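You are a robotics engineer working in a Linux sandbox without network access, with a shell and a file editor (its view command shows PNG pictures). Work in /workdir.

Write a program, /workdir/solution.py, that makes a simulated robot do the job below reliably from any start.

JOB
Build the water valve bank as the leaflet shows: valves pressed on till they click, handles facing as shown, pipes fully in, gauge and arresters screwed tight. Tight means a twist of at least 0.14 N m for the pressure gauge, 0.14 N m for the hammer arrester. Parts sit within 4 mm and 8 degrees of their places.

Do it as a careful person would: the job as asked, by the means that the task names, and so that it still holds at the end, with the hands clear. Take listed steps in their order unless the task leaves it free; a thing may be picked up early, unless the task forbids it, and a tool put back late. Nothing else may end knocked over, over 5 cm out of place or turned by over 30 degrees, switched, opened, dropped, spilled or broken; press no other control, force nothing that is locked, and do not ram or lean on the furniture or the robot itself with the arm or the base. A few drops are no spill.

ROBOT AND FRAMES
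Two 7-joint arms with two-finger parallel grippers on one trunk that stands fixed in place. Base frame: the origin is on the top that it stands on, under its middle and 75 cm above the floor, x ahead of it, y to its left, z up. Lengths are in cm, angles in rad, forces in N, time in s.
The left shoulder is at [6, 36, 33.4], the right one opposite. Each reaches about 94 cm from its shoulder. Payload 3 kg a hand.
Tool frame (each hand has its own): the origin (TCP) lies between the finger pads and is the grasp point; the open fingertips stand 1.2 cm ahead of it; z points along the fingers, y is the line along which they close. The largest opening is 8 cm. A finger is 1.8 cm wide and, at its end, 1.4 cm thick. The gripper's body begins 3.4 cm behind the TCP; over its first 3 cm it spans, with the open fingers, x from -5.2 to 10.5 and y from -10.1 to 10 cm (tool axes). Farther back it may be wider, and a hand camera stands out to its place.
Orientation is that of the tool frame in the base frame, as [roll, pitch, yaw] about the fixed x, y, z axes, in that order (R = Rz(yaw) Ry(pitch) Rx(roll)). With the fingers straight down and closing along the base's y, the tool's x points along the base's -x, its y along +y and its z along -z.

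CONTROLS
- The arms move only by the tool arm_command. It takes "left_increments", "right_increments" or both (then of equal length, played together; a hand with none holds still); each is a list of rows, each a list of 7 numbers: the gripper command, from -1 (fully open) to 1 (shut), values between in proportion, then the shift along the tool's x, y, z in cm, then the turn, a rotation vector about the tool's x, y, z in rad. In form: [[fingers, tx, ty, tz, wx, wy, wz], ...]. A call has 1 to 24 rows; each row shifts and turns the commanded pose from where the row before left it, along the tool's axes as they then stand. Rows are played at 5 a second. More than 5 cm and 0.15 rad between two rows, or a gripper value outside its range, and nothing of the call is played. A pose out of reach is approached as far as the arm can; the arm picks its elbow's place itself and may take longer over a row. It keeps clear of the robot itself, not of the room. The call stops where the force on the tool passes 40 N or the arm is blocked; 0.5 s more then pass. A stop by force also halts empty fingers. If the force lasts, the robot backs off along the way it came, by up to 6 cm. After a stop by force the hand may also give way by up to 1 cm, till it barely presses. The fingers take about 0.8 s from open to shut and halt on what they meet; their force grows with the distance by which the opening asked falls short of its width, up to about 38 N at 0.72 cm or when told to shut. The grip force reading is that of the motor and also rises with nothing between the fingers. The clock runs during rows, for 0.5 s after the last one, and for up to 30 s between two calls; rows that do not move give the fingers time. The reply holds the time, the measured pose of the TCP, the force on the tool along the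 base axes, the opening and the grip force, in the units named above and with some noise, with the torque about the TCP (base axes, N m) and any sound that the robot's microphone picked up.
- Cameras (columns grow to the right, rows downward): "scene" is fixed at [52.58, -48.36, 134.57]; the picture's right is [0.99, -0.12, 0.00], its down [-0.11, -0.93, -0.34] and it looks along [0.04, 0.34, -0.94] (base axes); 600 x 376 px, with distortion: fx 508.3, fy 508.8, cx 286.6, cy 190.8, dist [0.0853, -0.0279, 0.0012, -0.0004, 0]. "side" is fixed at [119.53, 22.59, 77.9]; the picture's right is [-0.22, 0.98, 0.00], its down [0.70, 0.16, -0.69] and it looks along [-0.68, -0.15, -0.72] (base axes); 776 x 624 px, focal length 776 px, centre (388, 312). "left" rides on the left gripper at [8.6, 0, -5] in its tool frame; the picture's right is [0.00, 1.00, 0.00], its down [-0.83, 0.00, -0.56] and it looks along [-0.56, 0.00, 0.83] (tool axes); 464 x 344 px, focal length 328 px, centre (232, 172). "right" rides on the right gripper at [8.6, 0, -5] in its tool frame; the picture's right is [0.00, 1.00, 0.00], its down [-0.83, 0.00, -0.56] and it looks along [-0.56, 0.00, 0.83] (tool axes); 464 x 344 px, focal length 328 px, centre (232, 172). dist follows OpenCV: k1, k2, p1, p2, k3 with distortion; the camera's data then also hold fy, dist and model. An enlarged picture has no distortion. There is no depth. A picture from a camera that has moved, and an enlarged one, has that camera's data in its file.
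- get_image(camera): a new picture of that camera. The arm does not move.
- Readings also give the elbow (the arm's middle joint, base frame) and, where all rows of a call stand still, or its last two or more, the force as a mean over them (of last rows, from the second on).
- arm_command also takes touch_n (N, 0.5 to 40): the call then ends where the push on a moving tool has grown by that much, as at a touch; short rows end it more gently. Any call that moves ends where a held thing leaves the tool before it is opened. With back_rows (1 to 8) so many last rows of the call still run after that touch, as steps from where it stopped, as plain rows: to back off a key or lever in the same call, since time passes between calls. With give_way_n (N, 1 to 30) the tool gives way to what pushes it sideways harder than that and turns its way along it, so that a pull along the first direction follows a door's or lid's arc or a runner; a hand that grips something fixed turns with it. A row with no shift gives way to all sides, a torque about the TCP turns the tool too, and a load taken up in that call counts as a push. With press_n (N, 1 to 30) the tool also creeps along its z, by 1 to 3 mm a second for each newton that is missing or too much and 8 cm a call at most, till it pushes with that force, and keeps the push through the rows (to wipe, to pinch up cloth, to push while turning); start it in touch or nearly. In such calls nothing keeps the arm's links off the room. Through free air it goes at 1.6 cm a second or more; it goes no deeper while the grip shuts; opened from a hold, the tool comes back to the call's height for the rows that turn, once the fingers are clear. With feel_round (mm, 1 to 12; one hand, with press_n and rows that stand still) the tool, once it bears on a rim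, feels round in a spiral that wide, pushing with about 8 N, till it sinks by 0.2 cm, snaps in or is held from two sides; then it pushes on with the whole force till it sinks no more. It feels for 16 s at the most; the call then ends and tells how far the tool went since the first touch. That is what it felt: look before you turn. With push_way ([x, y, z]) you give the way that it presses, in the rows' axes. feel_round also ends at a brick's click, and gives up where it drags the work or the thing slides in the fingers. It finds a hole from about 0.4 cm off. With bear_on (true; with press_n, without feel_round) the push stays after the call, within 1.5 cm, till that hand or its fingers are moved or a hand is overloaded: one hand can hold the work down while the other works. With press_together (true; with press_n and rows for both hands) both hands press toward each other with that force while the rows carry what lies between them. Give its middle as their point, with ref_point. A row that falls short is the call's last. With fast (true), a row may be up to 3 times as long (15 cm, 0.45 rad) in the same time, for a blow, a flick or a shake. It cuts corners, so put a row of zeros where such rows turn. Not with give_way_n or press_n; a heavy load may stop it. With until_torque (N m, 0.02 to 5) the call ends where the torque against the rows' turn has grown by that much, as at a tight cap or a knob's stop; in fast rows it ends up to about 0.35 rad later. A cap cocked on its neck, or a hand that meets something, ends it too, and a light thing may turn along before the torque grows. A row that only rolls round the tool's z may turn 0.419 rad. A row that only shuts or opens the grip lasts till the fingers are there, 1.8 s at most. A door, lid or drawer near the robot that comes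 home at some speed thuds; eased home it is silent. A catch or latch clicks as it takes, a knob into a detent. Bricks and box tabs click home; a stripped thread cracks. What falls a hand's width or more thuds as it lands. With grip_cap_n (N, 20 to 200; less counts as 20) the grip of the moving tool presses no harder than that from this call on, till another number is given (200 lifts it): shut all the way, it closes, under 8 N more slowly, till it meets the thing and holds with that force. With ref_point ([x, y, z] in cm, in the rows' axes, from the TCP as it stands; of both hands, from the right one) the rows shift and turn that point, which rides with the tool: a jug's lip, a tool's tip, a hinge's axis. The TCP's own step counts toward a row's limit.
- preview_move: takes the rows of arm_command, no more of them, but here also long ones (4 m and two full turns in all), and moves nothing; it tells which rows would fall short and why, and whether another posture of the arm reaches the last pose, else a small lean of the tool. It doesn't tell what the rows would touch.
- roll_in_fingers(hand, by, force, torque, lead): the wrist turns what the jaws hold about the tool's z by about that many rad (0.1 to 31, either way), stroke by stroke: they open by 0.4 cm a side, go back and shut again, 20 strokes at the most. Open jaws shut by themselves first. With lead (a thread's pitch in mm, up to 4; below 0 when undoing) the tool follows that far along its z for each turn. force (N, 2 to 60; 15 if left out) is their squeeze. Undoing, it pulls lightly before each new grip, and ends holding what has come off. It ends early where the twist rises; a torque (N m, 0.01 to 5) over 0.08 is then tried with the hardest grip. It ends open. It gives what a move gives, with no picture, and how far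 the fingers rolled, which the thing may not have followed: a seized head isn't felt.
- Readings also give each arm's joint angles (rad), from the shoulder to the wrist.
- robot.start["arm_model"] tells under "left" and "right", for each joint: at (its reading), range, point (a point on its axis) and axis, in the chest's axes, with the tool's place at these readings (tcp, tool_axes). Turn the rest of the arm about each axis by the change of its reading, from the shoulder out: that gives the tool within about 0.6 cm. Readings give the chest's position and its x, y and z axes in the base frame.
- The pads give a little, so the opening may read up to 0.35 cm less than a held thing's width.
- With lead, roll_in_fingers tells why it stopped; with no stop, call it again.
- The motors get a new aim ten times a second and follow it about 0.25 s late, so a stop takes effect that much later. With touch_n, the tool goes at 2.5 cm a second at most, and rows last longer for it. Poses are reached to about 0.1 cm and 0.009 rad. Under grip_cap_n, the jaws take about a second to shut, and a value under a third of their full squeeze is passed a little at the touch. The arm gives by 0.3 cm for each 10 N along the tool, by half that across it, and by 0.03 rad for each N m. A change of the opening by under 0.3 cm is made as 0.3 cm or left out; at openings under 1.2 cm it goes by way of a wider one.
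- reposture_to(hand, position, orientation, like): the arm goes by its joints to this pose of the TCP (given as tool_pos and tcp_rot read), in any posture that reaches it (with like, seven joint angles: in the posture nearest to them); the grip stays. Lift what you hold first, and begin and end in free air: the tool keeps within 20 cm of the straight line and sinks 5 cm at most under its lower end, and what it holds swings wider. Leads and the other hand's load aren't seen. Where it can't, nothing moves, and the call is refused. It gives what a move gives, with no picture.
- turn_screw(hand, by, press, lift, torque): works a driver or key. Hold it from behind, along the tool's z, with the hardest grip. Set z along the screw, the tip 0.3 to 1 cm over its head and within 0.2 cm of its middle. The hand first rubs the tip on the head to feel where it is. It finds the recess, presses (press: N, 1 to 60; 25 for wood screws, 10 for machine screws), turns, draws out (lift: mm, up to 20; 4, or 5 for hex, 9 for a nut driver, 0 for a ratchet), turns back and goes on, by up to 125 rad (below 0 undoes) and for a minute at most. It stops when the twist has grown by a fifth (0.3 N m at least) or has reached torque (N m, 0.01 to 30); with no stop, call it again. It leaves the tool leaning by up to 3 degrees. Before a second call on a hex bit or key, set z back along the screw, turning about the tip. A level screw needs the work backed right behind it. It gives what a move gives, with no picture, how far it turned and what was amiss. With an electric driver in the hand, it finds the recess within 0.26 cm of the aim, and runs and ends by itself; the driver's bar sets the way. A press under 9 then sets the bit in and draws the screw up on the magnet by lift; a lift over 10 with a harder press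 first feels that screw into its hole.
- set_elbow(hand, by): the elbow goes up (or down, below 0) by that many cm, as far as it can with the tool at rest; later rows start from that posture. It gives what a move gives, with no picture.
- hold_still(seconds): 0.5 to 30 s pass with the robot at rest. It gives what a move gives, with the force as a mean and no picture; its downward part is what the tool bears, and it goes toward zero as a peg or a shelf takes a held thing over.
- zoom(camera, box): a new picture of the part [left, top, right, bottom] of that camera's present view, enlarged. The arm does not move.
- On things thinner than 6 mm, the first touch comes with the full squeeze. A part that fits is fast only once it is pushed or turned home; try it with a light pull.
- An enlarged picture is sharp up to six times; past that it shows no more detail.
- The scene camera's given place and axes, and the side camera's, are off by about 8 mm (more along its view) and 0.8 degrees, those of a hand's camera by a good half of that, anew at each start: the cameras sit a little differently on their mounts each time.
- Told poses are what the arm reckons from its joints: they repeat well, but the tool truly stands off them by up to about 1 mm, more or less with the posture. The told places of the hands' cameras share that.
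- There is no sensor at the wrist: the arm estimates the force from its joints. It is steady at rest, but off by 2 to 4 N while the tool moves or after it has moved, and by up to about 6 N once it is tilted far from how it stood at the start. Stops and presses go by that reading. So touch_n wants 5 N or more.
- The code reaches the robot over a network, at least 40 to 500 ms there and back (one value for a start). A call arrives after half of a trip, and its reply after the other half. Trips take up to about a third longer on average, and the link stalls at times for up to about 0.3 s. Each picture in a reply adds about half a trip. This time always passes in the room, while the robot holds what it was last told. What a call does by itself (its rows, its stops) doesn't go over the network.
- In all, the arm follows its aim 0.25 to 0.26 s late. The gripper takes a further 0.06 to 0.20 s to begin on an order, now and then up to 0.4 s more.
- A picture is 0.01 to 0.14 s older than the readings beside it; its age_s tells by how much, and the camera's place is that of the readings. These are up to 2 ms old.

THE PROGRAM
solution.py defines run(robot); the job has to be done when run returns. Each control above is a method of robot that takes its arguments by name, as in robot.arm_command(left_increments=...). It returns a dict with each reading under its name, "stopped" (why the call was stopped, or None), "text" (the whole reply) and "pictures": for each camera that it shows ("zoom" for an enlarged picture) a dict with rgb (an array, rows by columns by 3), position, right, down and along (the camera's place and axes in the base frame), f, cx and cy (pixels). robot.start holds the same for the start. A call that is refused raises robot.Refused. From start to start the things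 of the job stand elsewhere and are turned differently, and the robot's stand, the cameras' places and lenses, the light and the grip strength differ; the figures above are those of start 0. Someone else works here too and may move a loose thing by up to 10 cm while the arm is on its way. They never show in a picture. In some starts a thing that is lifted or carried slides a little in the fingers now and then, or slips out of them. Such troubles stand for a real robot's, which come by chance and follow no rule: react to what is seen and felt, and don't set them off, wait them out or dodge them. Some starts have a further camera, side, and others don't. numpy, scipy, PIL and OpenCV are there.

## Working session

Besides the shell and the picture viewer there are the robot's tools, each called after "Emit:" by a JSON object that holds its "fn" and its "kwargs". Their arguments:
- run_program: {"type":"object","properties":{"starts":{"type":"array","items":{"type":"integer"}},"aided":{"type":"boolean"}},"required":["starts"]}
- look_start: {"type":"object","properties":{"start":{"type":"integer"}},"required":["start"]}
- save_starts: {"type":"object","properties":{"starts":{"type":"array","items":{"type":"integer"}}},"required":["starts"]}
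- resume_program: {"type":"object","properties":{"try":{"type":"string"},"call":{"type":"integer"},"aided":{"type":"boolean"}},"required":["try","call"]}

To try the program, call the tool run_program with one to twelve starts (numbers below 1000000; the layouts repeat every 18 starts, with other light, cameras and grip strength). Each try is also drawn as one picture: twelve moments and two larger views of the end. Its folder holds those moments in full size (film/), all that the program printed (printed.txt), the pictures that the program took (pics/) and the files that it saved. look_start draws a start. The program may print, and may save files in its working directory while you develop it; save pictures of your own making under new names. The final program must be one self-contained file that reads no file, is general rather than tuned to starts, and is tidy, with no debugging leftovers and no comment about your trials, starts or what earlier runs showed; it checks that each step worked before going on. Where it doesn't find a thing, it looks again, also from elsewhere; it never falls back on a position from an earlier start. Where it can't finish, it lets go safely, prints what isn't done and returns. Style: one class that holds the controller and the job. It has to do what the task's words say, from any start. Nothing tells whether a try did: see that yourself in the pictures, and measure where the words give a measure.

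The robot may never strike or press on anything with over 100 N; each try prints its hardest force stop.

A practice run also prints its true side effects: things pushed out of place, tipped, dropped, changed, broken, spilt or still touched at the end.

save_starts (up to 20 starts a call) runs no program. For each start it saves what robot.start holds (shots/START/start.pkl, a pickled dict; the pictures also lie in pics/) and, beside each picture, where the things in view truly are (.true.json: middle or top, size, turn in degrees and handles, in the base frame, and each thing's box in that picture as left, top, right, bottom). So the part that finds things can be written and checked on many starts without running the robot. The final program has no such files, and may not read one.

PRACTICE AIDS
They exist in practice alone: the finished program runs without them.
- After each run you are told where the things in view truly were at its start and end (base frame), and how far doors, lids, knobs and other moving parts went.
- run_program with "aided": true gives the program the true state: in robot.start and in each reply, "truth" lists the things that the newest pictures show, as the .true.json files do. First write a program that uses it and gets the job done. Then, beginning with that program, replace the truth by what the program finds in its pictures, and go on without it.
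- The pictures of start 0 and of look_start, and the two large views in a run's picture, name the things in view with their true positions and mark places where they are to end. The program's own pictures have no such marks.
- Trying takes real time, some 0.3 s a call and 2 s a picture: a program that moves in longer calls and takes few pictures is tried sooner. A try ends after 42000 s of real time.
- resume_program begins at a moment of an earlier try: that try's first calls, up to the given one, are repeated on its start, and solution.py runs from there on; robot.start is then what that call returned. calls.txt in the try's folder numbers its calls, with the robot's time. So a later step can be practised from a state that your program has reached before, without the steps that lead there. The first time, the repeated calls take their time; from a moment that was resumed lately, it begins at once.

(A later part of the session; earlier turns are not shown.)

```bash
cd /workdir && cat > tr.sh <<'E'
#!/bin/bash
# tr.sh run [from-call] [to-call]: compact trace
awk -v a=${2:-0} -v b=${3:-99999} '{n=""; if($1=="."||$1=="!!"||$1=="hold"||$1=="glance"||$1=="offset"||$1=="survey"||$1=="REFUSED")n=$2; if(n!="")c=n+0; if(c>=a&&c<=b)print}' /workdir/runs/$1/trace.txt | sed -e 's/stopped in row \([0-9]*\) ([a-z]* hand): the force on the tool changed by as much.*/TOUCH row \1/' -e 's/the [a-z]* tool went since the first touch/went/' -e 's/, /,/g' -e 's/it sank and bears again.*/SANK/' -e "s/'//g" | cut -c1-${W:-210}
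E
chmod +x tr.sh; ./tr.sh 015_start0
```

```text
  bank [-0.1,0.13,-0.0] 0.0012 {scene: np.True_,right: [0.59,-0.56,-0.44],left: [0.17,-0.64,-0.54],side: np.True_} leaflet [-3.3,21.7] True
  survey 60 missing [] []
== gauge on the HOT bar call 60 t95.7 cpu 39
  plan (left,gauge,[37.0,8.7,3.3],use,0,w,5.0,6.6,lean,0.0,cost,0.01) 0.4s
  glance 63 True err[-0.15,0.19,0.04] y-130.0 t0/0 loose 17 of 17
  glance 65 True err[-0.17,0.1,0.04] y-130.0 t0/0 loose 17 of 17
  hold 71 pick m[0.91] w4.99 tcp[0.15,0.13,3.71] ax[-0.01,-0.003,-1.0] err[-0.17,0.06,0.11] y-130.0 t1/1
  hold 73 aim m[0.94] w4.99 tcp[0.1,0.16,3.68] ax[-0.003,-0.004,-1.0] err[-0.15,0.08,0.1] y-174.0 t1/1
   aim m0.83 part-seat [0.0,-0.13,7.57] local [0.02,0.07,-0.01] spin [0.009,-0.003,0.0]
  hold 75 aim m[0.59,0.89] SLID w4.99 tcp[0.14,0.03,3.44] ax[0.026,-0.01,-1.0] err[-0.02,0.22,0.42] y-174.0 t1/2
   aim m0.94 part-seat [0.02,0.07,4.37] local [-0.0,0.07,0.01] spin [0.025,-0.019,0.0]
  hold 77 aim m[0.83,0.89,0.61,0.2,0.22] w4.99 tcp[0.12,0.05,3.42] ax[0.019,-0.012,-1.0] err[-0.03,0.17,0.31] y-175.0 t2/1
   aim m0.93 part-seat [-0.01,0.01,2.37] local [-0.01,0.05,0.01] spin [-0.006,0.011,-0.0]
    . 79 t151.8 set_on arm_ l {touch_n: 6} p[51.63,12.37,10.85] F[0.4,-1.2,-0.8] T[-0.05,0.06,0.07] w4.99 dq0.0 ["TOUCH row 5
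    . 80 t169.1 set_on arm_ l {press_n: 8,feel_round: 2} p[51.4,12.57,10.84] F[4.2,-2.7,-3.0] T[-0.2,0.03,-0.07] w4.99 dq0.0 [went: [-0.23,0.2,-0.01]]
  hold 81 aim m[0.8,0.89,0.87,0.22,0.19] w4.99 tcp[0.09,-0.04,3.48] ax[0.03,-0.015,-0.999] err[0.06,0.16,0.4] y-175.0 t0/1
   aim m0.81 part-seat [0.14,-0.03,0.74] local [-0.33,0.34,0.12] spin [0.009,-0.007,0.0]
    . 83 t171.9 screw_tight arm_ l {} p[51.4,12.57,10.83] F[-1.0,1.2,-1.7] T[-0.24,0.01,-0.07] w6.17 dq0.0 []
    . 84 t172.8 screw_tight arm_ l {} p[51.02,12.84,10.85] F[-0.8,0.1,-2.1] T[-0.17,0.02,-0.1] w6.17 dq0.0 []
    . 85 t203.9 screw_tight roll l {by: 6.28} p[51.18,12.7,10.67] F[0.4,0.1,0.4] T[-0.19,-0.15,-0.1] w7.44 dq0.0 [fingers rolled: 6.283,strokes: 4]
    . 86 t235.3 screw_tight roll l {by: 6.28} p[51.17,12.7,10.53] F[-0.6,0.3,-1.3] T[-0.12,-0.1,0.0] w7.44 dq0.0 [fingers rolled: 6.283,strokes: 4]
    . 87 t274.9 screw_tight roll l {by: 6.28} p[51.14,12.65,10.36] F[-0.1,0.7,-1.0] T[-0.09,0.09,0.13] w7.41 dq0.0 [fingers rolled: 5.637,strokes: 5,stopped: the twist at the wrist rose to the torque asked for]
    . 88 t277.0 screw_tight arm_ l {grip_cap_n: 20} p[51.14,12.65,10.35] F[0.2,0.5,-1.0] T[-0.08,0.09,0.11] w4.93 dq0.0 []
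    . 89 t278.3 screw_tight arm_ l {} p[51.14,12.65,10.35] F[0.3,0.6,-0.9] T[-0.09,0.1,0.1] w4.93 dq0.0 []
    . 90 t281.4 screw_tight arm_ l {} p[51.19,12.71,10.43] F[1.4,1.7,-0.4] T[0.11,0.04,0.32] w4.96 dq0.0 []
    . 91 t282.5 screw_tight arm_ l {} p[51.14,12.68,10.39] F[0.9,-1.4,-1.0] T[0.05,-0.07,0.03] w6.17 dq0.0 []
  offset 93 m0.82 ([-0.22,0.03,0.31],-0.0) err[0.42,-0.37,0.04] y-173.0 t0/0
    . 98 t291.1 screw_tight arm_ l {} p[51.3,12.76,10.63] F[-1.8,0.2,-1.4] T[-0.03,-0.14,0.06] w6.17 dq0.0 []
    . 99 t292.1 screw_tight arm_ l {} p[51.31,12.66,10.62] F[-1.5,0.5,-1.3] T[-0.09,-0.13,0.03] w6.17 dq0.0 []
    . 100 t305.1 screw_tight roll l {by: 6.28} p[51.26,12.75,10.64] F[0.7,0.1,-1.3] T[-0.09,0.18,0.12] w7.5 dq0.0 [fingers rolled: 0.017,strokes: 2,stopped: the twist at the wrist rose to the torque asked for]
    . 101 t307.5 screw_tight arm_ l {grip_cap_n: 20} p[51.25,12.75,10.63] F[1.0,0.3,-0.9] T[-0.1,0.21,0.09] w4.9 dq0.0 []
    . 102 t308.8 screw_tight arm_ l {} p[51.25,12.75,10.63] F[0.8,0.3,-0.8] T[-0.11,0.2,0.07] w4.9 dq0.0 []
    . 103 t311.9 screw_tight arm_ l {} p[51.23,12.76,10.7] F[-1.7,0.9,2.4] T[-0.13,-0.04,0.24] w4.9 dq0.0 []
    . 104 t313.2 screw_tight arm_ l {} p[51.23,12.75,10.61] F[1.2,0.6,0.2] T[-0.15,0.05,-0.01] w6.2 dq0.0 []
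  offset 106 m0.92 ([-0.08,-0.01,0.02],0.0) err[0.32,-0.37,0.04] y-173.0 t0/0
    . 111 t322.5 screw_tight arm_ l {} p[51.59,12.72,10.33] F[-1.2,-0.1,0.4] T[-0.06,-0.17,-0.05] w6.11 dq0.0 []
    . 112 t323.5 screw_tight arm_ l {} p[51.09,12.55,10.41] F[-1.1,1.0,-1.4] T[-0.15,-0.07,0.03] w6.11 dq0.0 []
    . 113 t336.9 screw_tight roll l {by: 6.28} p[51.14,12.75,10.4] F[1.2,0.0,0.1] T[-0.06,-0.01,0.0] w7.38 dq0.0 [fingers rolled: 0.017,strokes: 2,stopped: the twist at the wrist rose to the torque asked for]
    . 114 t339.0 screw_tight arm_ l {grip_cap_n: 20} p[51.14,12.75,10.39] F[1.1,-0.2,0.1] T[-0.05,-0.02,0.01] w4.96 dq0.0 []
    . 115 t340.3 screw_tight arm_ l {} p[51.14,12.75,10.39] F[1.1,-0.2,0.3] T[-0.04,-0.02,0.02] w4.96 dq0.0 []
    . 116 t343.5 screw_tight arm_ l {} p[51.11,12.86,10.45] F[0.7,3.8,3.1] T[-0.36,0.09,0.55] w4.96 dq0.0 []
    . 117 t345.0 screw_tight arm_ l {} p[51.1,12.86,10.44] F[1.1,0.7,-0.2] T[-0.3,0.1,-0.02] w6.14 dq0.0 []
  offset 119 m0.95 ([-0.08,0.03,-0.01],0.0) err[0.32,-0.47,0.04] y-173.0 t0/0
== arrester on the HOT bar call 120 t348.3 cpu 46
  plan (left,arrester,[27.9,3.7,5.7],use,0,w,2.4,4.0,lean,0.0,cost,0.0) 0.5s
  glance 123 True err[3.84,4.2,-0.05] y45.0 t0/0 loose 16 of 16
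  glance 125 True err[3.81,4.19,-0.05] y45.0 t0/0 loose 16 of 16
  hold 131 pick m[0.78,0.78,0.75,0.16,0.14] w2.36 tcp[0.16,0.0,8.0] ax[0.003,-0.0,-1.0] err[3.66,4.29,12.99] y45.0 t0/0
  hold 133 aim m[0.76,0.77,0.76,0.4,0.18] w2.36 tcp[0.14,0.0,8.02] ax[0.009,-0.002,-1.0] err[-7.28,-5.49,13.44] y45.0 t0/0
   aim m0.45 part-seat [0.35,-0.41,7.95] local [-0.32,0.38,-0.05] spin [0.003,0.003,0.0]
  hold 135 aim m[0.85,0.85,0.86,0.41,0.41] w2.36 tcp[0.16,-0.06,8.02] ax[0.005,-0.003,-1.0] err[-7.57,-5.03,9.67] y45.0 t0/0
   aim m0.42 part-seat [0.12,0.02,4.13] local [-0.38,0.43,-0.02] spin [-0.001,0.003,-0.0]
  hold 137 aim m[0.85,0.87,0.87,0.23,0.48] w2.36 tcp[0.16,-0.02,8.0] ax[-0.001,-0.002,-1.0] err[-7.81,-5.07,7.88] y45.0 t0/0
   aim m0.51 part-seat [-0.05,-0.03,2.3] local [-0.47,0.47,0.03] spin [-0.007,0.001,-0.0]
    . 139 t380.9 set_on arm_ l {touch_n: 6} p[56.97,18.56,15.74] F[-1.4,1.4,-0.6] T[-0.3,-0.07,-0.02] w2.36 dq0.0 ["TOUCH row 5
    . 140 t386.9 set_on arm_ l {press_n: 8,feel_round: 2} p[56.65,18.77,15.08] F[-1.1,2.1,-2.7] T[-0.34,-0.03,-0.03] w2.36 dq0.0 [went: [-0.34,0.25,-0.65],stopped in row 8 (left hand): SANK
  hold 141 aim m[0.88,0.91,0.89,0.55,0.42] w2.36 tcp[0.16,-0.02,8.02] ax[0.004,0.0,-1.0] err[-8.02,-4.75,6.11] y45.0 t0/0
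   aim m0.54 part-seat [-0.2,0.2,0.5] local [-0.53,0.52,0.06] spin [0.001,-0.002,-0.0]
    . 143 t389.6 screw_tight arm_ l {} p[56.66,18.77,15.08] F[-0.5,2.0,-2.9] T[-0.34,0.0,-0.03] w3.56 dq0.0 []
    . 144 t390.5 screw_tight arm_ l {} p[56.64,18.56,15.06] F[-0.5,2.4,-2.6] T[-0.37,-0.04,-0.06] w3.56 dq0.0 []
    . 145 t419.4 screw_tight roll l {by: 6.28} p[56.67,18.62,14.95] F[2.0,-2.4,-1.5] T[0.06,0.27,0.0] w3.78 dq0.0 [fingers rolled: 6.283,strokes: 4]
    . 146 t448.2 screw_tight roll l {by: 6.28} p[56.62,18.69,14.83] F[1.4,-0.5,-0.6] T[-0.08,0.11,-0.06] w3.78 dq0.0 [fingers rolled: 6.283,strokes: 4]
    . 147 t475.8 screw_tight roll l {by: 6.28} p[56.71,18.64,14.65] F[0.5,1.6,-2.3] T[-0.39,-0.09,-0.06] w3.78 dq0.0 [fingers rolled: 5.288,strokes: 4,stopped: the twist at the wrist rose to the torque asked fo
    . 148 t477.0 screw_tight arm_ l {grip_cap_n: 200} p[56.71,18.63,14.65] F[0.3,1.2,-2.2] T[-0.36,-0.11,-0.07] w2.36 dq0.0 []
    . 149 t478.3 screw_tight arm_ l {} p[56.71,18.63,14.65] F[0.6,1.1,-2.1] T[-0.37,-0.1,-0.1] w2.36 dq0.0 []
    . 150 t481.4 screw_tight arm_ l {} p[56.75,18.58,14.65] F[2.3,0.2,-0.2] T[-0.32,0.11,0.32] w2.39 dq0.0 []
    . 151 t482.6 screw_tight arm_ l {} p[56.75,18.68,14.63] F[1.0,1.9,0.0] T[-0.32,0.12,-0.03] w3.56 dq0.0 []
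  offset 153 m0.86 ([-0.06,-0.06,0.21],0.0) err[-7.29,-5.47,5.55] y45.0 t0/0
== arrester on the COLD bar call 154 t485.8 cpu 56
  plan (left,arrester,[22.2,3.7,5.7],use,0,w,2.4,4.0,lean,0.0,cost,0.01) 0.4s
  glance 157 True err[-0.21,0.19,-0.05] y45.0 t0/0 loose 15 of 15
  glance 159 True err[-0.24,0.15,-0.05] y45.0 t0/0 loose 15 of 15
  hold 165 pick m[0.79,0.77,0.78,0.41,0.18] w2.36 tcp[0.15,-0.03,7.97] ax[-0.003,-0.001,-1.0] err[-0.16,0.21,0.01] y45.0 t0/0
  hold 167 aim m[0.88,0.89,0.91,0.45,0.41] w2.36 tcp[0.1,-0.11,8.03] ax[-0.005,-0.004,-1.0] err[-0.2,0.05,0.01] y90.0 t0/0
   aim m0.28 part-seat [-0.19,0.01,12.63] local [0.2,0.11,0.03] spin [-0.004,0.001,-0.0]
  hold 169 aim m[0.82,0.82,0.84,0.43,0.21] w2.36 tcp[0.17,-0.1,8.02] ax[-0.007,-0.001,-1.0] err[-0.26,0.11,-0.02] y90.0 t0/0
   aim m0.23 part-seat [0.13,-0.1,4.12] local [0.02,0.17,0.11] spin [-0.004,-0.002,-0.0]
  hold 171 aim m[0.82,0.83,0.83,0.4,0.19] w2.36 tcp[0.1,-0.09,8.02] ax[-0.011,-0.002,-1.0] err[-0.26,0.06,-0.0] y90.0 t0/0
   aim m0.20 part-seat [0.08,-0.07,2.43] local [-0.04,0.26,0.01] spin [0.004,-0.003,-0.0]
    . 173 t517.7 set_on arm_ l {touch_n: 6} p[63.91,11.71,15.7] F[1.0,-0.1,0.3] T[-0.22,0.14,-0.06] w2.36 dq0.0 ["TOUCH row 5
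    . 174 t535.1 set_on arm_ l {press_n: 8,feel_round: 2} p[63.95,11.78,15.63] F[-0.5,-3.2,9.2] T[0.01,0.12,-0.06] w2.36 dq0.0 [went: [0.01,0.07,-0.03]]
  hold 175 aim m[0.79,0.8,0.82,0.23,0.17] w2.36 tcp[0.13,-0.07,7.98] ax[-0.03,0.0,-1.0] err[-0.25,0.1,0.01] y89.0 t1/2
   aim m0.50 part-seat [0.31,-0.18,1.15] local [-0.44,0.61,0.01] spin [-0.019,-0.018,-0.0]
  hold 177 aim m[0.78,0.8,0.8,0.23,0.17] w2.36 tcp[0.15,-0.08,7.98] ax[-0.03,-0.0,-1.0] err[-0.26,0.1,-0.05] y90.0 t1/1
   aim m0.23 part-seat [0.03,0.3,2.69] local [-0.12,0.32,0.01] spin [-0.016,-0.008,-0.0]
  hold 179 aim m[0.83,0.82,0.84,0.39,0.18] w2.36 tcp[0.13,-0.1,7.99] ax[-0.029,-0.001,-1.0] err[-0.26,0.11,-0.0] y90.0 t0/0
   aim m0.22 part-seat [0.03,-0.09,2.42] local [-0.19,0.43,-0.08] spin [0.003,-0.001,-0.0]
    . 181 t542.2 set_on arm_ l {touch_n: 6} p[63.82,11.91,15.65] F[-0.2,-1.0,-0.9] T[0.11,-0.03,0.17] w2.36 dq0.0 ["TOUCH row 3
    . 182 t559.5 set_on arm_ l {press_n: 8,feel_round: 3} p[63.65,11.6,15.64] F[4.0,-0.3,7.0] T[-0.16,-0.11,-0.17] w2.36 dq0.0 [went: [-0.18,-0.27,-0.01]]
  hold 183 aim m[0.87,0.85,0.81,0.31,0.21] w2.36 tcp[0.11,-0.1,7.97] ax[-0.044,-0.001,-0.999] err[-0.2,0.13,0.02] y89.0 t0/1
   aim m0.22 part-seat [-0.15,-0.16,1.21] local [-0.15,0.39,-0.04] spin [-0.012,-0.001,-0.0]
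  hold 185 aim m[0.82,0.82,0.83,0.25,0.18] w2.36 tcp[0.13,-0.1,7.97] ax[-0.043,-0.001,-0.999] err[-0.18,0.11,0.01] y90.0 t1/1
   aim m0.21 part-seat [-0.4,-0.02,2.64] local [-0.13,0.33,0.02] spin [-0.012,-0.012,-0.0]
  hold 187 aim m[0.86,0.83,0.81,0.41,0.21] w2.36 tcp[0.13,-0.1,7.98] ax[-0.038,0.0,-0.999] err[-0.2,0.12,-0.01] y90.0 t0/0
   aim m0.17 part-seat [-0.21,0.18,2.39] local [0.02,0.18,0.05] spin [0.0,0.001,0.0]
    . 189 t566.9 set_on arm_ l {touch_n: 6} p[64.0,11.61,15.64] F[-0.7,2.0,0.7] T[-0.36,-0.22,-0.01] w2.36 dq0.0 ["TOUCH row 5
    . 190 t584.3 set_on arm_ l {press_n: 8,feel_round: 4} p[64.06,11.6,15.6] F[-1.5,1.4,7.0] T[-0.09,0.37,-0.02] w2.36 dq0.0 [went: [0.04,-0.03,-0.03]]
  hold 191 aim m[0.86,0.85,0.85,0.41,0.23] w2.36 tcp[0.17,-0.1,7.94] ax[-0.061,0.0,-0.998] err[-0.18,0.1,0.02] y90.0 t1/1
   aim m0.24 part-seat [0.16,-0.19,1.18] local [-0.2,0.4,-0.02] spin [-0.015,-0.015,-0.0]
  hold 193 aim m[0.87,0.83,0.79,0.41,0.23] w2.36 tcp[0.16,-0.14,7.96] ax[-0.063,-0.0,-0.998] err[-0.27,0.14,-0.01] y90.0 t1/1
   aim m0.20 part-seat [-0.09,-0.03,2.73] local [-0.04,0.27,0.01] spin [-0.012,-0.014,0.0]
  hold 195 aim m[0.85,0.84,0.81,0.4,0.25] w2.36 tcp[0.11,-0.14,7.96] ax[-0.062,-0.001,-0.998] err[-0.18,0.13,0.01] y90.0 t1/0
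   aim m0.21 part-seat [0.23,-0.15,2.5] local [-0.19,0.45,-0.04] spin [-0.005,0.002,-0.0]
    . 197 t591.9 set_on arm_ l {touch_n: 6} p[63.77,11.92,15.63] F[-0.7,-1.3,0.8] T[0.05,-0.14,-0.09] w2.36 dq0.0 ["TOUCH row 5
    . 198 t598.9 set_on arm_ l {press_n: 8,feel_round: 5} p[63.38,12.4,14.96] F[-0.3,0.1,-0.6] T[-0.02,-0.15,0.0] w2.36 dq0.0 [went: [-0.4,0.49,-0.66],stopped in row 8 (left hand): SANK
  hold 199 aim m[0.84,0.84,0.86,0.18,0.22] w2.36 tcp[0.13,-0.11,7.94] ax[-0.058,-0.001,-0.998] err[-0.19,0.08,-0.03] y90.0 t0/0
   aim m0.17 part-seat [-0.49,0.65,0.53] local [-0.08,0.26,-0.02] spin [0.001,0.0,-0.0]
    . 201 t601.2 screw_tight arm_ l {} p[63.38,12.39,14.96] F[-0.1,0.0,-1.0] T[-0.01,-0.14,-0.01] w3.56 dq0.0 []
    . 202 t602.1 screw_tight arm_ l {} p[63.73,11.72,14.95] F[-0.3,0.3,-2.6] T[-0.08,0.04,-0.04] w3.56 dq0.0 []
    . 203 t622.2 screw_tight roll l {by: 6.28} p[63.33,12.34,14.79] F[-1.1,-1.0,-2.3] T[-0.08,-0.12,-0.02] w3.78 dq0.0 [fingers rolled: 6.283,strokes: 3]
    . 204 t651.5 screw_tight roll l {by: 6.28} p[63.42,12.25,14.62] F[0.2,-0.4,-1.6] T[-0.05,0.08,-0.01] w3.78 dq0.0 [fingers rolled: 6.283,strokes: 3]
    . 205 t687.6 screw_tight roll l {by: 6.28} p[63.44,12.29,14.47] F[-0.8,1.1,-1.0] T[-0.26,0.02,-0.06] w3.78 dq0.0 [fingers rolled: 5.533,strokes: 4,stopped: the twist at the wrist rose to the torque asked fo
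    . 206 t689.0 screw_tight arm_ l {grip_cap_n: 200} p[63.44,12.29,14.47] F[-0.7,0.9,-1.1] T[-0.24,0.01,-0.07] w2.36 dq0.0 []
    . 207 t690.3 screw_tight arm_ l {} p[63.44,12.29,14.47] F[-0.7,1.1,-1.1] T[-0.25,0.02,-0.12] w2.36 dq0.0 []
    . 208 t693.4 screw_tight arm_ l {} p[63.43,12.28,14.48] F[-0.5,1.4,-0.4] T[-0.37,-0.04,0.52] w2.36 dq0.0 []
    . 209 t694.5 screw_tight arm_ l {} p[63.43,12.28,14.48] F[-0.5,1.1,-0.5] T[-0.33,-0.03,0.11] w3.56 dq0.0 []
  offset 211 m0.86 ([-0.18,0.14,0.19],-0.0) err[0.39,-0.74,-0.05] y90.0 t0/0
== red valve at port 1 call 212 t697.9 cpu 68
  plan (left,red valve,[-39.1,4.6,2.3],use,1,w,4.15,5.75,lean,0.08,cost,2.34) 0.2s
  glance 215 True err[-0.2,0.15,0.12] y29.0 t90/90 loose 14 of 14
  glance 217 True err[-0.23,0.17,0.26] y29.0 t90/90 loose 14 of 14
    . 222 t717.3 pick arm_ l {} p[20.35,-17.7,15.56] F[-1.1,0.8,-1.7] T[-0.08,-0.17,0.03] w0.56 dq0.0 [stopped in row 4 (left hand): the held thing left the tool; the commanded pose is now the measured one]
   !! 223 work/mount/fetch/pick/check_hold the red valve is not in the left hand as it should be fit 0.03
red valve at port 1: the red valve is not in the left hand as it should be
    . 226 t721.5 withdraw arm_ l {} p[20.15,-17.83,20.74] F[0.3,1.1,-1.8] T[-0.2,0.07,-0.06] w5.27 dq0.0 [left hand out of reach,approached as far as the arm can: row 1 (row 1: the arm would meet the other arm;
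  survey 244 missing [] []
  plan (left,red valve,[-25.0,12.1,2.3],use,1,w,4.15,5.75,lean,0.0,cost,2.45) 0.3s
  glance 248 True err[-0.26,0.04,0.13] y88.0 t90/90 loose 14 of 14
  glance 250 True err[-0.3,-0.0,0.2] y88.0 t90/90 loose 14 of 14
  hold 256 pick m[0.91] w4.09 tcp[0.65,0.52,2.03] ax[-1.0,0.001,0.001] err[-0.27,-0.08,0.2] y89.0 t90/90
  meeting ([-24.0,3.0,15.0],-0.02,np.float64(0.0)) 0.9s
   REFUSED 257 reposture_to left [32.0,-9.0,15.0] it found no way there; nothing moved
  hold 259 hand_over m[0.85,0.81,0.1,0.08,0.06] w4.09 tcp[0.72,0.48,2.02] ax[-1.0,0.002,0.009] err[-0.23,0.32,-0.06] y75.0 t51/51
  hold 263 hand_over m[0.8,0.78,0.07,0.11,0.09] w4.09 tcp[0.72,0.48,2.02] ax[-1.0,0.002,0.008] err[-0.24,0.32,-0.05] y75.0 t51/51
  hold 270 hand_over m[0.96] w2.67 tcp[0.01,0.04,5.41] ax[-0.02,-0.001,-1.0] err[-0.16,0.07,0.15] y75.0 t51/50
  hold 274 aim m[0.96] w2.67 tcp[0.0,0.05,5.4] ax[-0.033,-0.001,-0.999] err[-0.07,0.07,-0.08] y45.0 t1/1
   aim m0.65 part-seat [0.17,-0.39,12.69] local [-0.18,0.3,0.02] spin [0.01,-0.0,-0.002]
  hold 276 aim m[0.93] w2.67 tcp[0.01,0.04,5.38] ax[-0.031,0.0,-1.0] err[-0.1,0.15,-0.01] y45.0 t1/0
   aim m0.68 part-seat [-0.0,0.02,5.08] local [-0.12,0.3,0.09] spin [0.003,0.008,-0.008]
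  hold 278 aim m[0.9] w2.67 tcp[0.01,0.07,5.42] ax[-0.025,-0.001,-1.0] err[-0.05,0.15,-0.02] y45.0 t2/0
   aim m0.70 part-seat [-0.1,0.06,3.35] local [-0.1,0.28,0.13] spin [-0.007,-0.002,-0.009]
    . 280 t825.5 set_on arm_ r {touch_n: 6} p[38.26,-0.67,13.01] F[3.3,-0.6,-2.4] T[0.3,-0.15,0.11] w2.67 dq0.0 ["TOUCH row 9
    . 281 t827.8 set_on arm_ r {press_n: 26} p[38.28,-0.57,11.86] F[-2.5,-4.7,24.3] T[-0.03,0.2,0.04] w2.67 dq0.0 [heard: snap]
  hold 282 aim m[0.96] w2.67 tcp[-0.03,0.08,5.4] ax[-0.041,-0.004,-0.999] err[-0.06,0.1,-0.02] y44.0 t0/1
   aim m0.74 part-seat [0.11,-0.03,-0.2] local [-0.08,0.26,0.16] spin [0.02,0.005,0.022]
    . 283 t830.7 press_home arm_ r {press_n: 30} p[38.27,-0.53,11.84] F[-4.4,-6.3,29.4] T[0.15,0.24,0.11] w2.67 dq0.0 []
  hold 284 aim m[0.96] w2.67 tcp[-0.03,0.09,5.39] ax[-0.05,-0.005,-0.999] err[-0.07,0.12,-0.02] y44.0 t0/1
   aim m0.74 part-seat [0.11,-0.02,-0.2] local [-0.09,0.25,0.16] spin [0.024,0.009,0.021]
   !! 286 work/mount/secure the right hand did not arrive (out of reach) fit 0.74
red valve at port 1: the right hand did not arrive (out of reach)
  survey 351 missing [red valve] []
  plan (left,red valve,[-37.4,8.6,2.3],use,1,w,4.15,5.75,lean,0.09,cost,3.32) 1.5s
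  glance 355 True err[-0.17,-0.02,0.17] y12.0 t90/90 loose 13 of 14
  glance 357 True err[-0.1,-0.08,0.25] y12.0 t90/90 loose 13 of 14
  hold 363 pick m[0.87,0.87,0.88,0.09,0.12] w4.12 tcp[0.66,-0.53,2.0] ax[-1.0,-0.001,-0.004] err[-0.12,-0.1,0.18] y11.0 t90/90
  meeting ([-30.0,2.0,11.0],-0.01,np.float64(0.0)) 0.5s
  hold 365 hand_over m[0.85,0.84,0.87,0.07,0.06] w4.12 tcp[0.52,-0.55,2.17] ax[-1.0,0.001,0.005] err[-0.17,0.24,-0.03] y112.0 t130/51
  hold 369 hand_over m[0.78,0.8,0.81,0.06,0.05] w4.12 tcp[0.54,-0.54,2.15] ax[-1.0,0.0,0.008] err[-0.16,0.25,-0.05] y112.0 t130/51
  hold 376 hand_over m[0.93] w2.67 tcp[-0.11,0.1,5.4] ax[-0.023,0.0,-1.0] err[-0.04,0.1,0.06] y113.0 t130/50
  hold 380 aim m[0.93] w2.67 tcp[0.02,0.04,5.34] ax[-0.023,0.0,-1.0] err[-0.11,-0.02,0.09] y-134.0 t179/0
   aim m0.80 part-seat [0.0,-0.16,12.72] local [-0.06,0.32,0.07] spin [-0.004,0.0,-0.017]
   !! 381 work/mount/set_on the right hand did not arrive (out of reach) fit 0.8
red valve at port 1: the right hand did not arrive (out of reach)
    . 385 t1091.1 travel repo r {} p[31.03,-9.83,13.68] F[-0.4,0.0,0.4] T[0.45,-0.16,0.05] w2.67 dq0.1 [stops so far: 1,the hardest at 95 N,stopped (right hand): the force on the tool passed its limit at 95 N (
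   !! 385 work/mount/recover/put_down/travel the right arm did not get through (stopped (right hand): the force on the tool passed its limit at 95 N (the readings are from after the stop); the commanded pose is
Stopped: the right arm did not get through (stopped (right hand): the force on the tool passed its limit at 95 N (the readings are from after the stop); the commanded pose is now the measured one)
Not done: red valve at port 1,red valve at port 2,red valve at port 3,blue valve at port 1,blue valve at port 2,blue valve at port 3,blue valve at port 4,red pipe at port 1,red pipe at port 2,red pipe at port 3
```

```bash
cd /workdir && grep -E "^ *(28[3-7]|38[0-5])[ :.]" runs/015_start0/calls.txt | cut -c1-420; ./tr.sh 015_start100 60 | grep -v "hold\|screw_tight arm_" | cut -c1-190 | head -70
```

```text
283 830.9 s get_image
284 833.2 s arm_command
285 834.5 s arm_command
286 835.9 s arm_command
287 837.2 s arm_command
380 1081.6 s arm_command
381 1083.0 s arm_command
382 1084.5 s arm_command
383 1088.5 s reposture_to
384 1091.1 s reposture_to
  survey 73 missing [] [(bv,[-29.0,-12.0],0.66)]
== gauge on the HOT bar call 73 t143.4 cpu 56
  plan (left,gauge,[36.1,14.0,3.3],use,0,w,5.0,6.6,lean,0.0,cost,0.01) 0.4s
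  glance 76 True err[0.03,-0.03,0.04] y127.0 t0/0 loose 17 of 17
  glance 78 True err[0.02,-0.1,0.04] y127.0 t0/0 loose 17 of 17
   aim m0.84 part-seat [-0.04,-0.04,7.51] local [-0.0,0.0,0.05] spin [0.002,0.002,0.0]
   aim m0.90 part-seat [-0.02,0.03,4.15] local [0.03,0.03,0.07] spin [0.002,0.002,0.0]
   aim m0.91 part-seat [0.02,0.06,2.33] local [0.02,0.03,0.08] spin [-0.009,-0.004,0.0]
    . 92 t183.9 set_on arm_ l {touch_n: 6} p[51.71,12.25,10.79] F[0.1,-0.8,0.6] T[0.13,0.0,0.09] w4.93 dq0.0 ["TOUCH row 6
    . 93 t189.2 set_on arm_ l {press_n: 8,feel_round: 2} p[51.67,12.26,10.79] F[-1.6,0.1,0.5] T[-0.01,-0.07,0.13] w4.91 dq0.0 [went: [-0.06,0.01,0.0],stopped in row 8 (left hand): SANK
   aim m0.91 part-seat [-0.03,-0.03,0.55] local [-0.04,0.1,0.07] spin [-0.003,-0.002,0.0]
    . 98 t222.3 screw_tight roll l {by: 6.28} p[51.63,12.31,10.61] F[-0.3,-1.4,-0.8] T[0.36,-0.2,-0.02] w7.41 dq0.0 [fingers rolled: 6.283,strokes: 4]
    . 99 t253.8 screw_tight roll l {by: 6.28} p[51.64,12.28,10.43] F[-0.1,0.2,-2.1] T[0.2,-0.19,0.0] w7.41 dq0.0 [fingers rolled: 6.283,strokes: 4]
    . 100 t292.9 screw_tight roll l {by: 6.28} p[51.63,12.31,10.17] F[0.7,0.3,-1.9] T[0.04,-0.02,-0.03] w7.41 dq0.0 [fingers rolled: 5.812,strokes: 5,stopped: the twist at the wrist rose to 
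  offset 106 m0.94 ([0.0,0.01,0.1],0.0) err[0.05,-0.24,0.04] y112.0 t0/0
== arrester on the HOT bar call 107 t303.1 cpu 61
  plan (left,arrester,[22.1,3.4,5.7],use,0,w,2.4,4.0,lean,0.0,cost,0.01) 0.5s
  glance 110 True err[-0.05,-0.03,-0.05] y45.0 t0/0 loose 16 of 16
  glance 112 True err[-0.06,-0.01,-0.05] y45.0 t0/0 loose 16 of 16
   aim m0.81 part-seat [0.1,-0.09,7.74] local [-0.16,0.11,0.1] spin [-0.008,-0.002,-0.0]
   aim m0.90 part-seat [0.03,-0.02,4.12] local [-0.17,0.12,0.11] spin [0.001,0.003,0.0]
   aim m0.92 part-seat [-0.1,0.05,2.41] local [-0.15,0.09,0.12] spin [-0.001,0.001,0.0]
    . 126 t332.6 set_on arm_ l {touch_n: 6} p[57.31,18.04,15.03] F[-0.6,-0.2,0.3] T[0.18,-0.28,0.05] w2.36 dq0.0 ["TOUCH row 7
    . 127 t349.6 set_on arm_ l {press_n: 8,feel_round: 2} p[56.87,18.19,15.04] F[-0.1,-1.9,4.5] T[0.06,-0.07,-0.08] w2.36 dq0.0 [went: [-0.43,0.19,-0.01]]
   aim m0.80 part-seat [-0.1,0.06,0.41] local [-0.53,0.24,0.12] spin [-0.003,-0.001,-0.0]
    . 132 t373.1 screw_tight roll l {by: 6.28} p[56.85,18.21,14.51] F[0.3,-0.8,-0.3] T[0.29,-0.15,0.06] w3.77 dq0.0 [fingers rolled: 6.283,strokes: 3]
    . 133 t402.4 screw_tight roll l {by: 6.28} p[56.81,18.25,14.31] F[-0.8,-0.5,-1.9] T[0.21,-0.16,-0.05] w3.77 dq0.0 [fingers rolled: 6.283,strokes: 3]
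    . 134 t439.0 screw_tight roll l {by: 6.28} p[56.76,18.22,14.13] F[0.7,-1.3,-1.5] T[0.2,-0.07,0.09] w3.77 dq0.0 [fingers rolled: 5.533,strokes: 4,stopped: the twist at the wrist rose to t
  offset 140 m0.88 ([-0.06,-0.02,-0.01],0.0) err[0.55,-0.35,-0.05] y91.0 t0/0
== arrester on the COLD bar call 141 t448.1 cpu 70
  plan (left,arrester,[27.8,3.4,5.7],use,0,w,2.4,4.0,lean,0.0,cost,0.01) 0.5s
  glance 144 True err[11.68,9.29,-5.65] y91.0 t0/0 loose 15 of 15
  glance 146 True err[11.68,9.28,-5.65] y91.0 t0/0 loose 15 of 15
   aim m0.67 part-seat [0.28,-0.34,12.79] local [-0.36,0.29,-0.1] spin [0.002,0.003,0.0]
   aim m0.58 part-seat [-0.12,0.05,4.08] local [-0.32,0.23,-0.05] spin [-0.003,-0.003,0.0]
   aim m0.58 part-seat [0.02,-0.0,2.33] local [-0.38,0.29,0.02] spin [-0.006,-0.006,0.0]
    . 160 t476.4 set_on arm_ l {touch_n: 6} p[63.58,11.72,15.13] F[-5.2,3.6,0.7] T[0.21,-0.4,0.03] w2.36 dq0.0 ["TOUCH row 6
    . 161 t491.1 set_on arm_ l {press_n: 8,feel_round: 2} p[63.5,11.83,15.08] F[-1.8,-0.5,-0.1] T[0.25,-0.38,-0.18] w2.36 dq0.0 [went: [-0.07,0.1,-0.01],stopped in row 8 (left hand): SANK
   aim m0.63 part-seat [-0.27,0.24,0.47] local [-0.38,0.34,0.07] spin [-0.006,-0.012,0.0]
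    . 166 t513.7 screw_tight roll l {by: 6.28} p[63.48,11.81,14.94] F[-1.5,-0.3,-0.9] T[0.11,-0.37,-0.08] w3.77 dq0.0 [fingers rolled: 6.283,strokes: 3]
    . 167 t542.4 screw_tight roll l {by: 6.28} p[63.44,11.86,14.76] F[0.1,0.0,-0.9] T[0.01,-0.19,-0.01] w3.77 dq0.0 [fingers rolled: 6.283,strokes: 3]
    . 168 t578.7 screw_tight roll l {by: 6.28} p[63.42,11.84,14.61] F[0.9,-0.6,-1.6] T[0.18,-0.15,0.04] w3.69 dq0.0 [fingers rolled: 5.533,strokes: 4,stopped: the twist at the wrist rose to 
  offset 174 m0.94 ([-0.11,0.07,0.05],0.0) err[7.12,-6.93,-0.05] y91.0 t0/0
== red valve at port 1 call 175 t588.0 cpu 78
  plan (left,red valve,[-34.5,15.1,2.3],use,1,w,4.15,5.75,lean,0.01,cost,2.59) 0.5s
  glance 178 True err[0.08,-0.13,0.21] y141.0 t90/90 loose 14 of 14
  glance 180 True err[0.11,-0.11,0.26] y141.0 t90/90 loose 14 of 14
  meeting ([-30.0,1.0,11.0],-0.02,np.float64(0.0)) 0.6s
   aim m0.83 part-seat [0.07,-0.1,12.68] local [-0.07,0.12,0.01] spin [-0.0,-0.0,-0.003]
   aim m0.89 part-seat [0.02,-0.09,5.21] local [-0.06,0.11,-0.02] spin [0.003,0.004,-0.002]
   aim m0.91 part-seat [-0.02,0.03,3.35] local [-0.05,0.11,-0.01] spin [-0.001,-0.009,0.0]
    . 210 t639.5 set_on arm_ r {press_n: 26} p[38.32,-0.96,11.82] F[-7.3,-8.5,25.1] T[-0.01,-0.01,0.02] w2.67 dq0.0 []
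   aim m0.92 part-seat [-0.02,-0.02,-0.05] local [0.01,0.11,0.03] spin [0.006,0.002,0.003]
    . 212 t642.5 press_home arm_ r {press_n: 30} p[38.34,-0.94,11.79] F[-6.5,-8.3,29.0] T[-0.06,-0.06,0.04] w2.67 dq0.0 []
    . 213 t644.7 press_home arm_ r {press_n: 30} p[38.35,-0.93,11.79] F[-6.3,-8.3,28.4] T[0.04,-0.06,0.01] w2.67 dq0.0 []
   aim m0.90 part-seat [0.0,0.01,-0.06] local [-0.0,0.11,0.05] spin [0.004,0.007,0.0]
   !! 216 work/mount/secure the right hand did not arrive (out of reach) fit 0.9
red valve at port 1: the right hand did not arrive (out of reach)
  survey 272 missing [red valve] [(bv,[-29.0,-12.0],0.57),(bv,[-39.0,-13.0],0.68)]
  plan (left,red valve,[-26.7,15.2,2.3],use,1,w,4.15,5.75,lean,0.03,cost,2.76) 0.3s
  glance 276 True err[-0.09,-0.13,0.19] y83.0 t90/90 loose 13 of 14
  glance 278 True err[-0.15,-0.12,0.24] y83.0 t90/90 loose 13 of 14
  meeting ([-24.0,3.0,15.0],-0.06,np.float64(0.0)) 0.8s
   REFUSED 285 reposture_to left [32.0,-9.0,15.0] it found no way there; nothing moved
   aim m0.77 part-seat [0.2,-0.25,12.65] local [-0.18,0.17,0.0] spin [0.002,-0.0,-0.005]
   !! 303 work/mount/set_on the right hand did not arrive (out of reach) fit 0.77
red valve at port 1: the right hand did not arrive (out of reach)
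    . 308 t851.5 put_down arm_ r {touch_n: 6} p[30.04,-19.8,6.36] F[-0.8,-1.2,-0.3] T[0.19,0.0,-0.04] w2.69 dq0.0 [stops so far: 1,"stopped in row 13 (right hand): the arm was blocked (arm n
    . 309 t852.5 put_down arm_ r {} p[30.04,-19.8,6.36] F[-0.8,-1.1,0.7] T[0.18,0.01,-0.05] w3.88 dq0.0 [stops so far: 1]
    . 310 t853.3 withdraw arm_ r {} p[30.02,-19.8,6.71] F[-1.1,-0.9,0.6] T[0.05,-0.21,-0.01] w3.88 dq0.0 [right hand out of reach,approached as far as the arm can: row 1 (row 1: joint 4 at i
```

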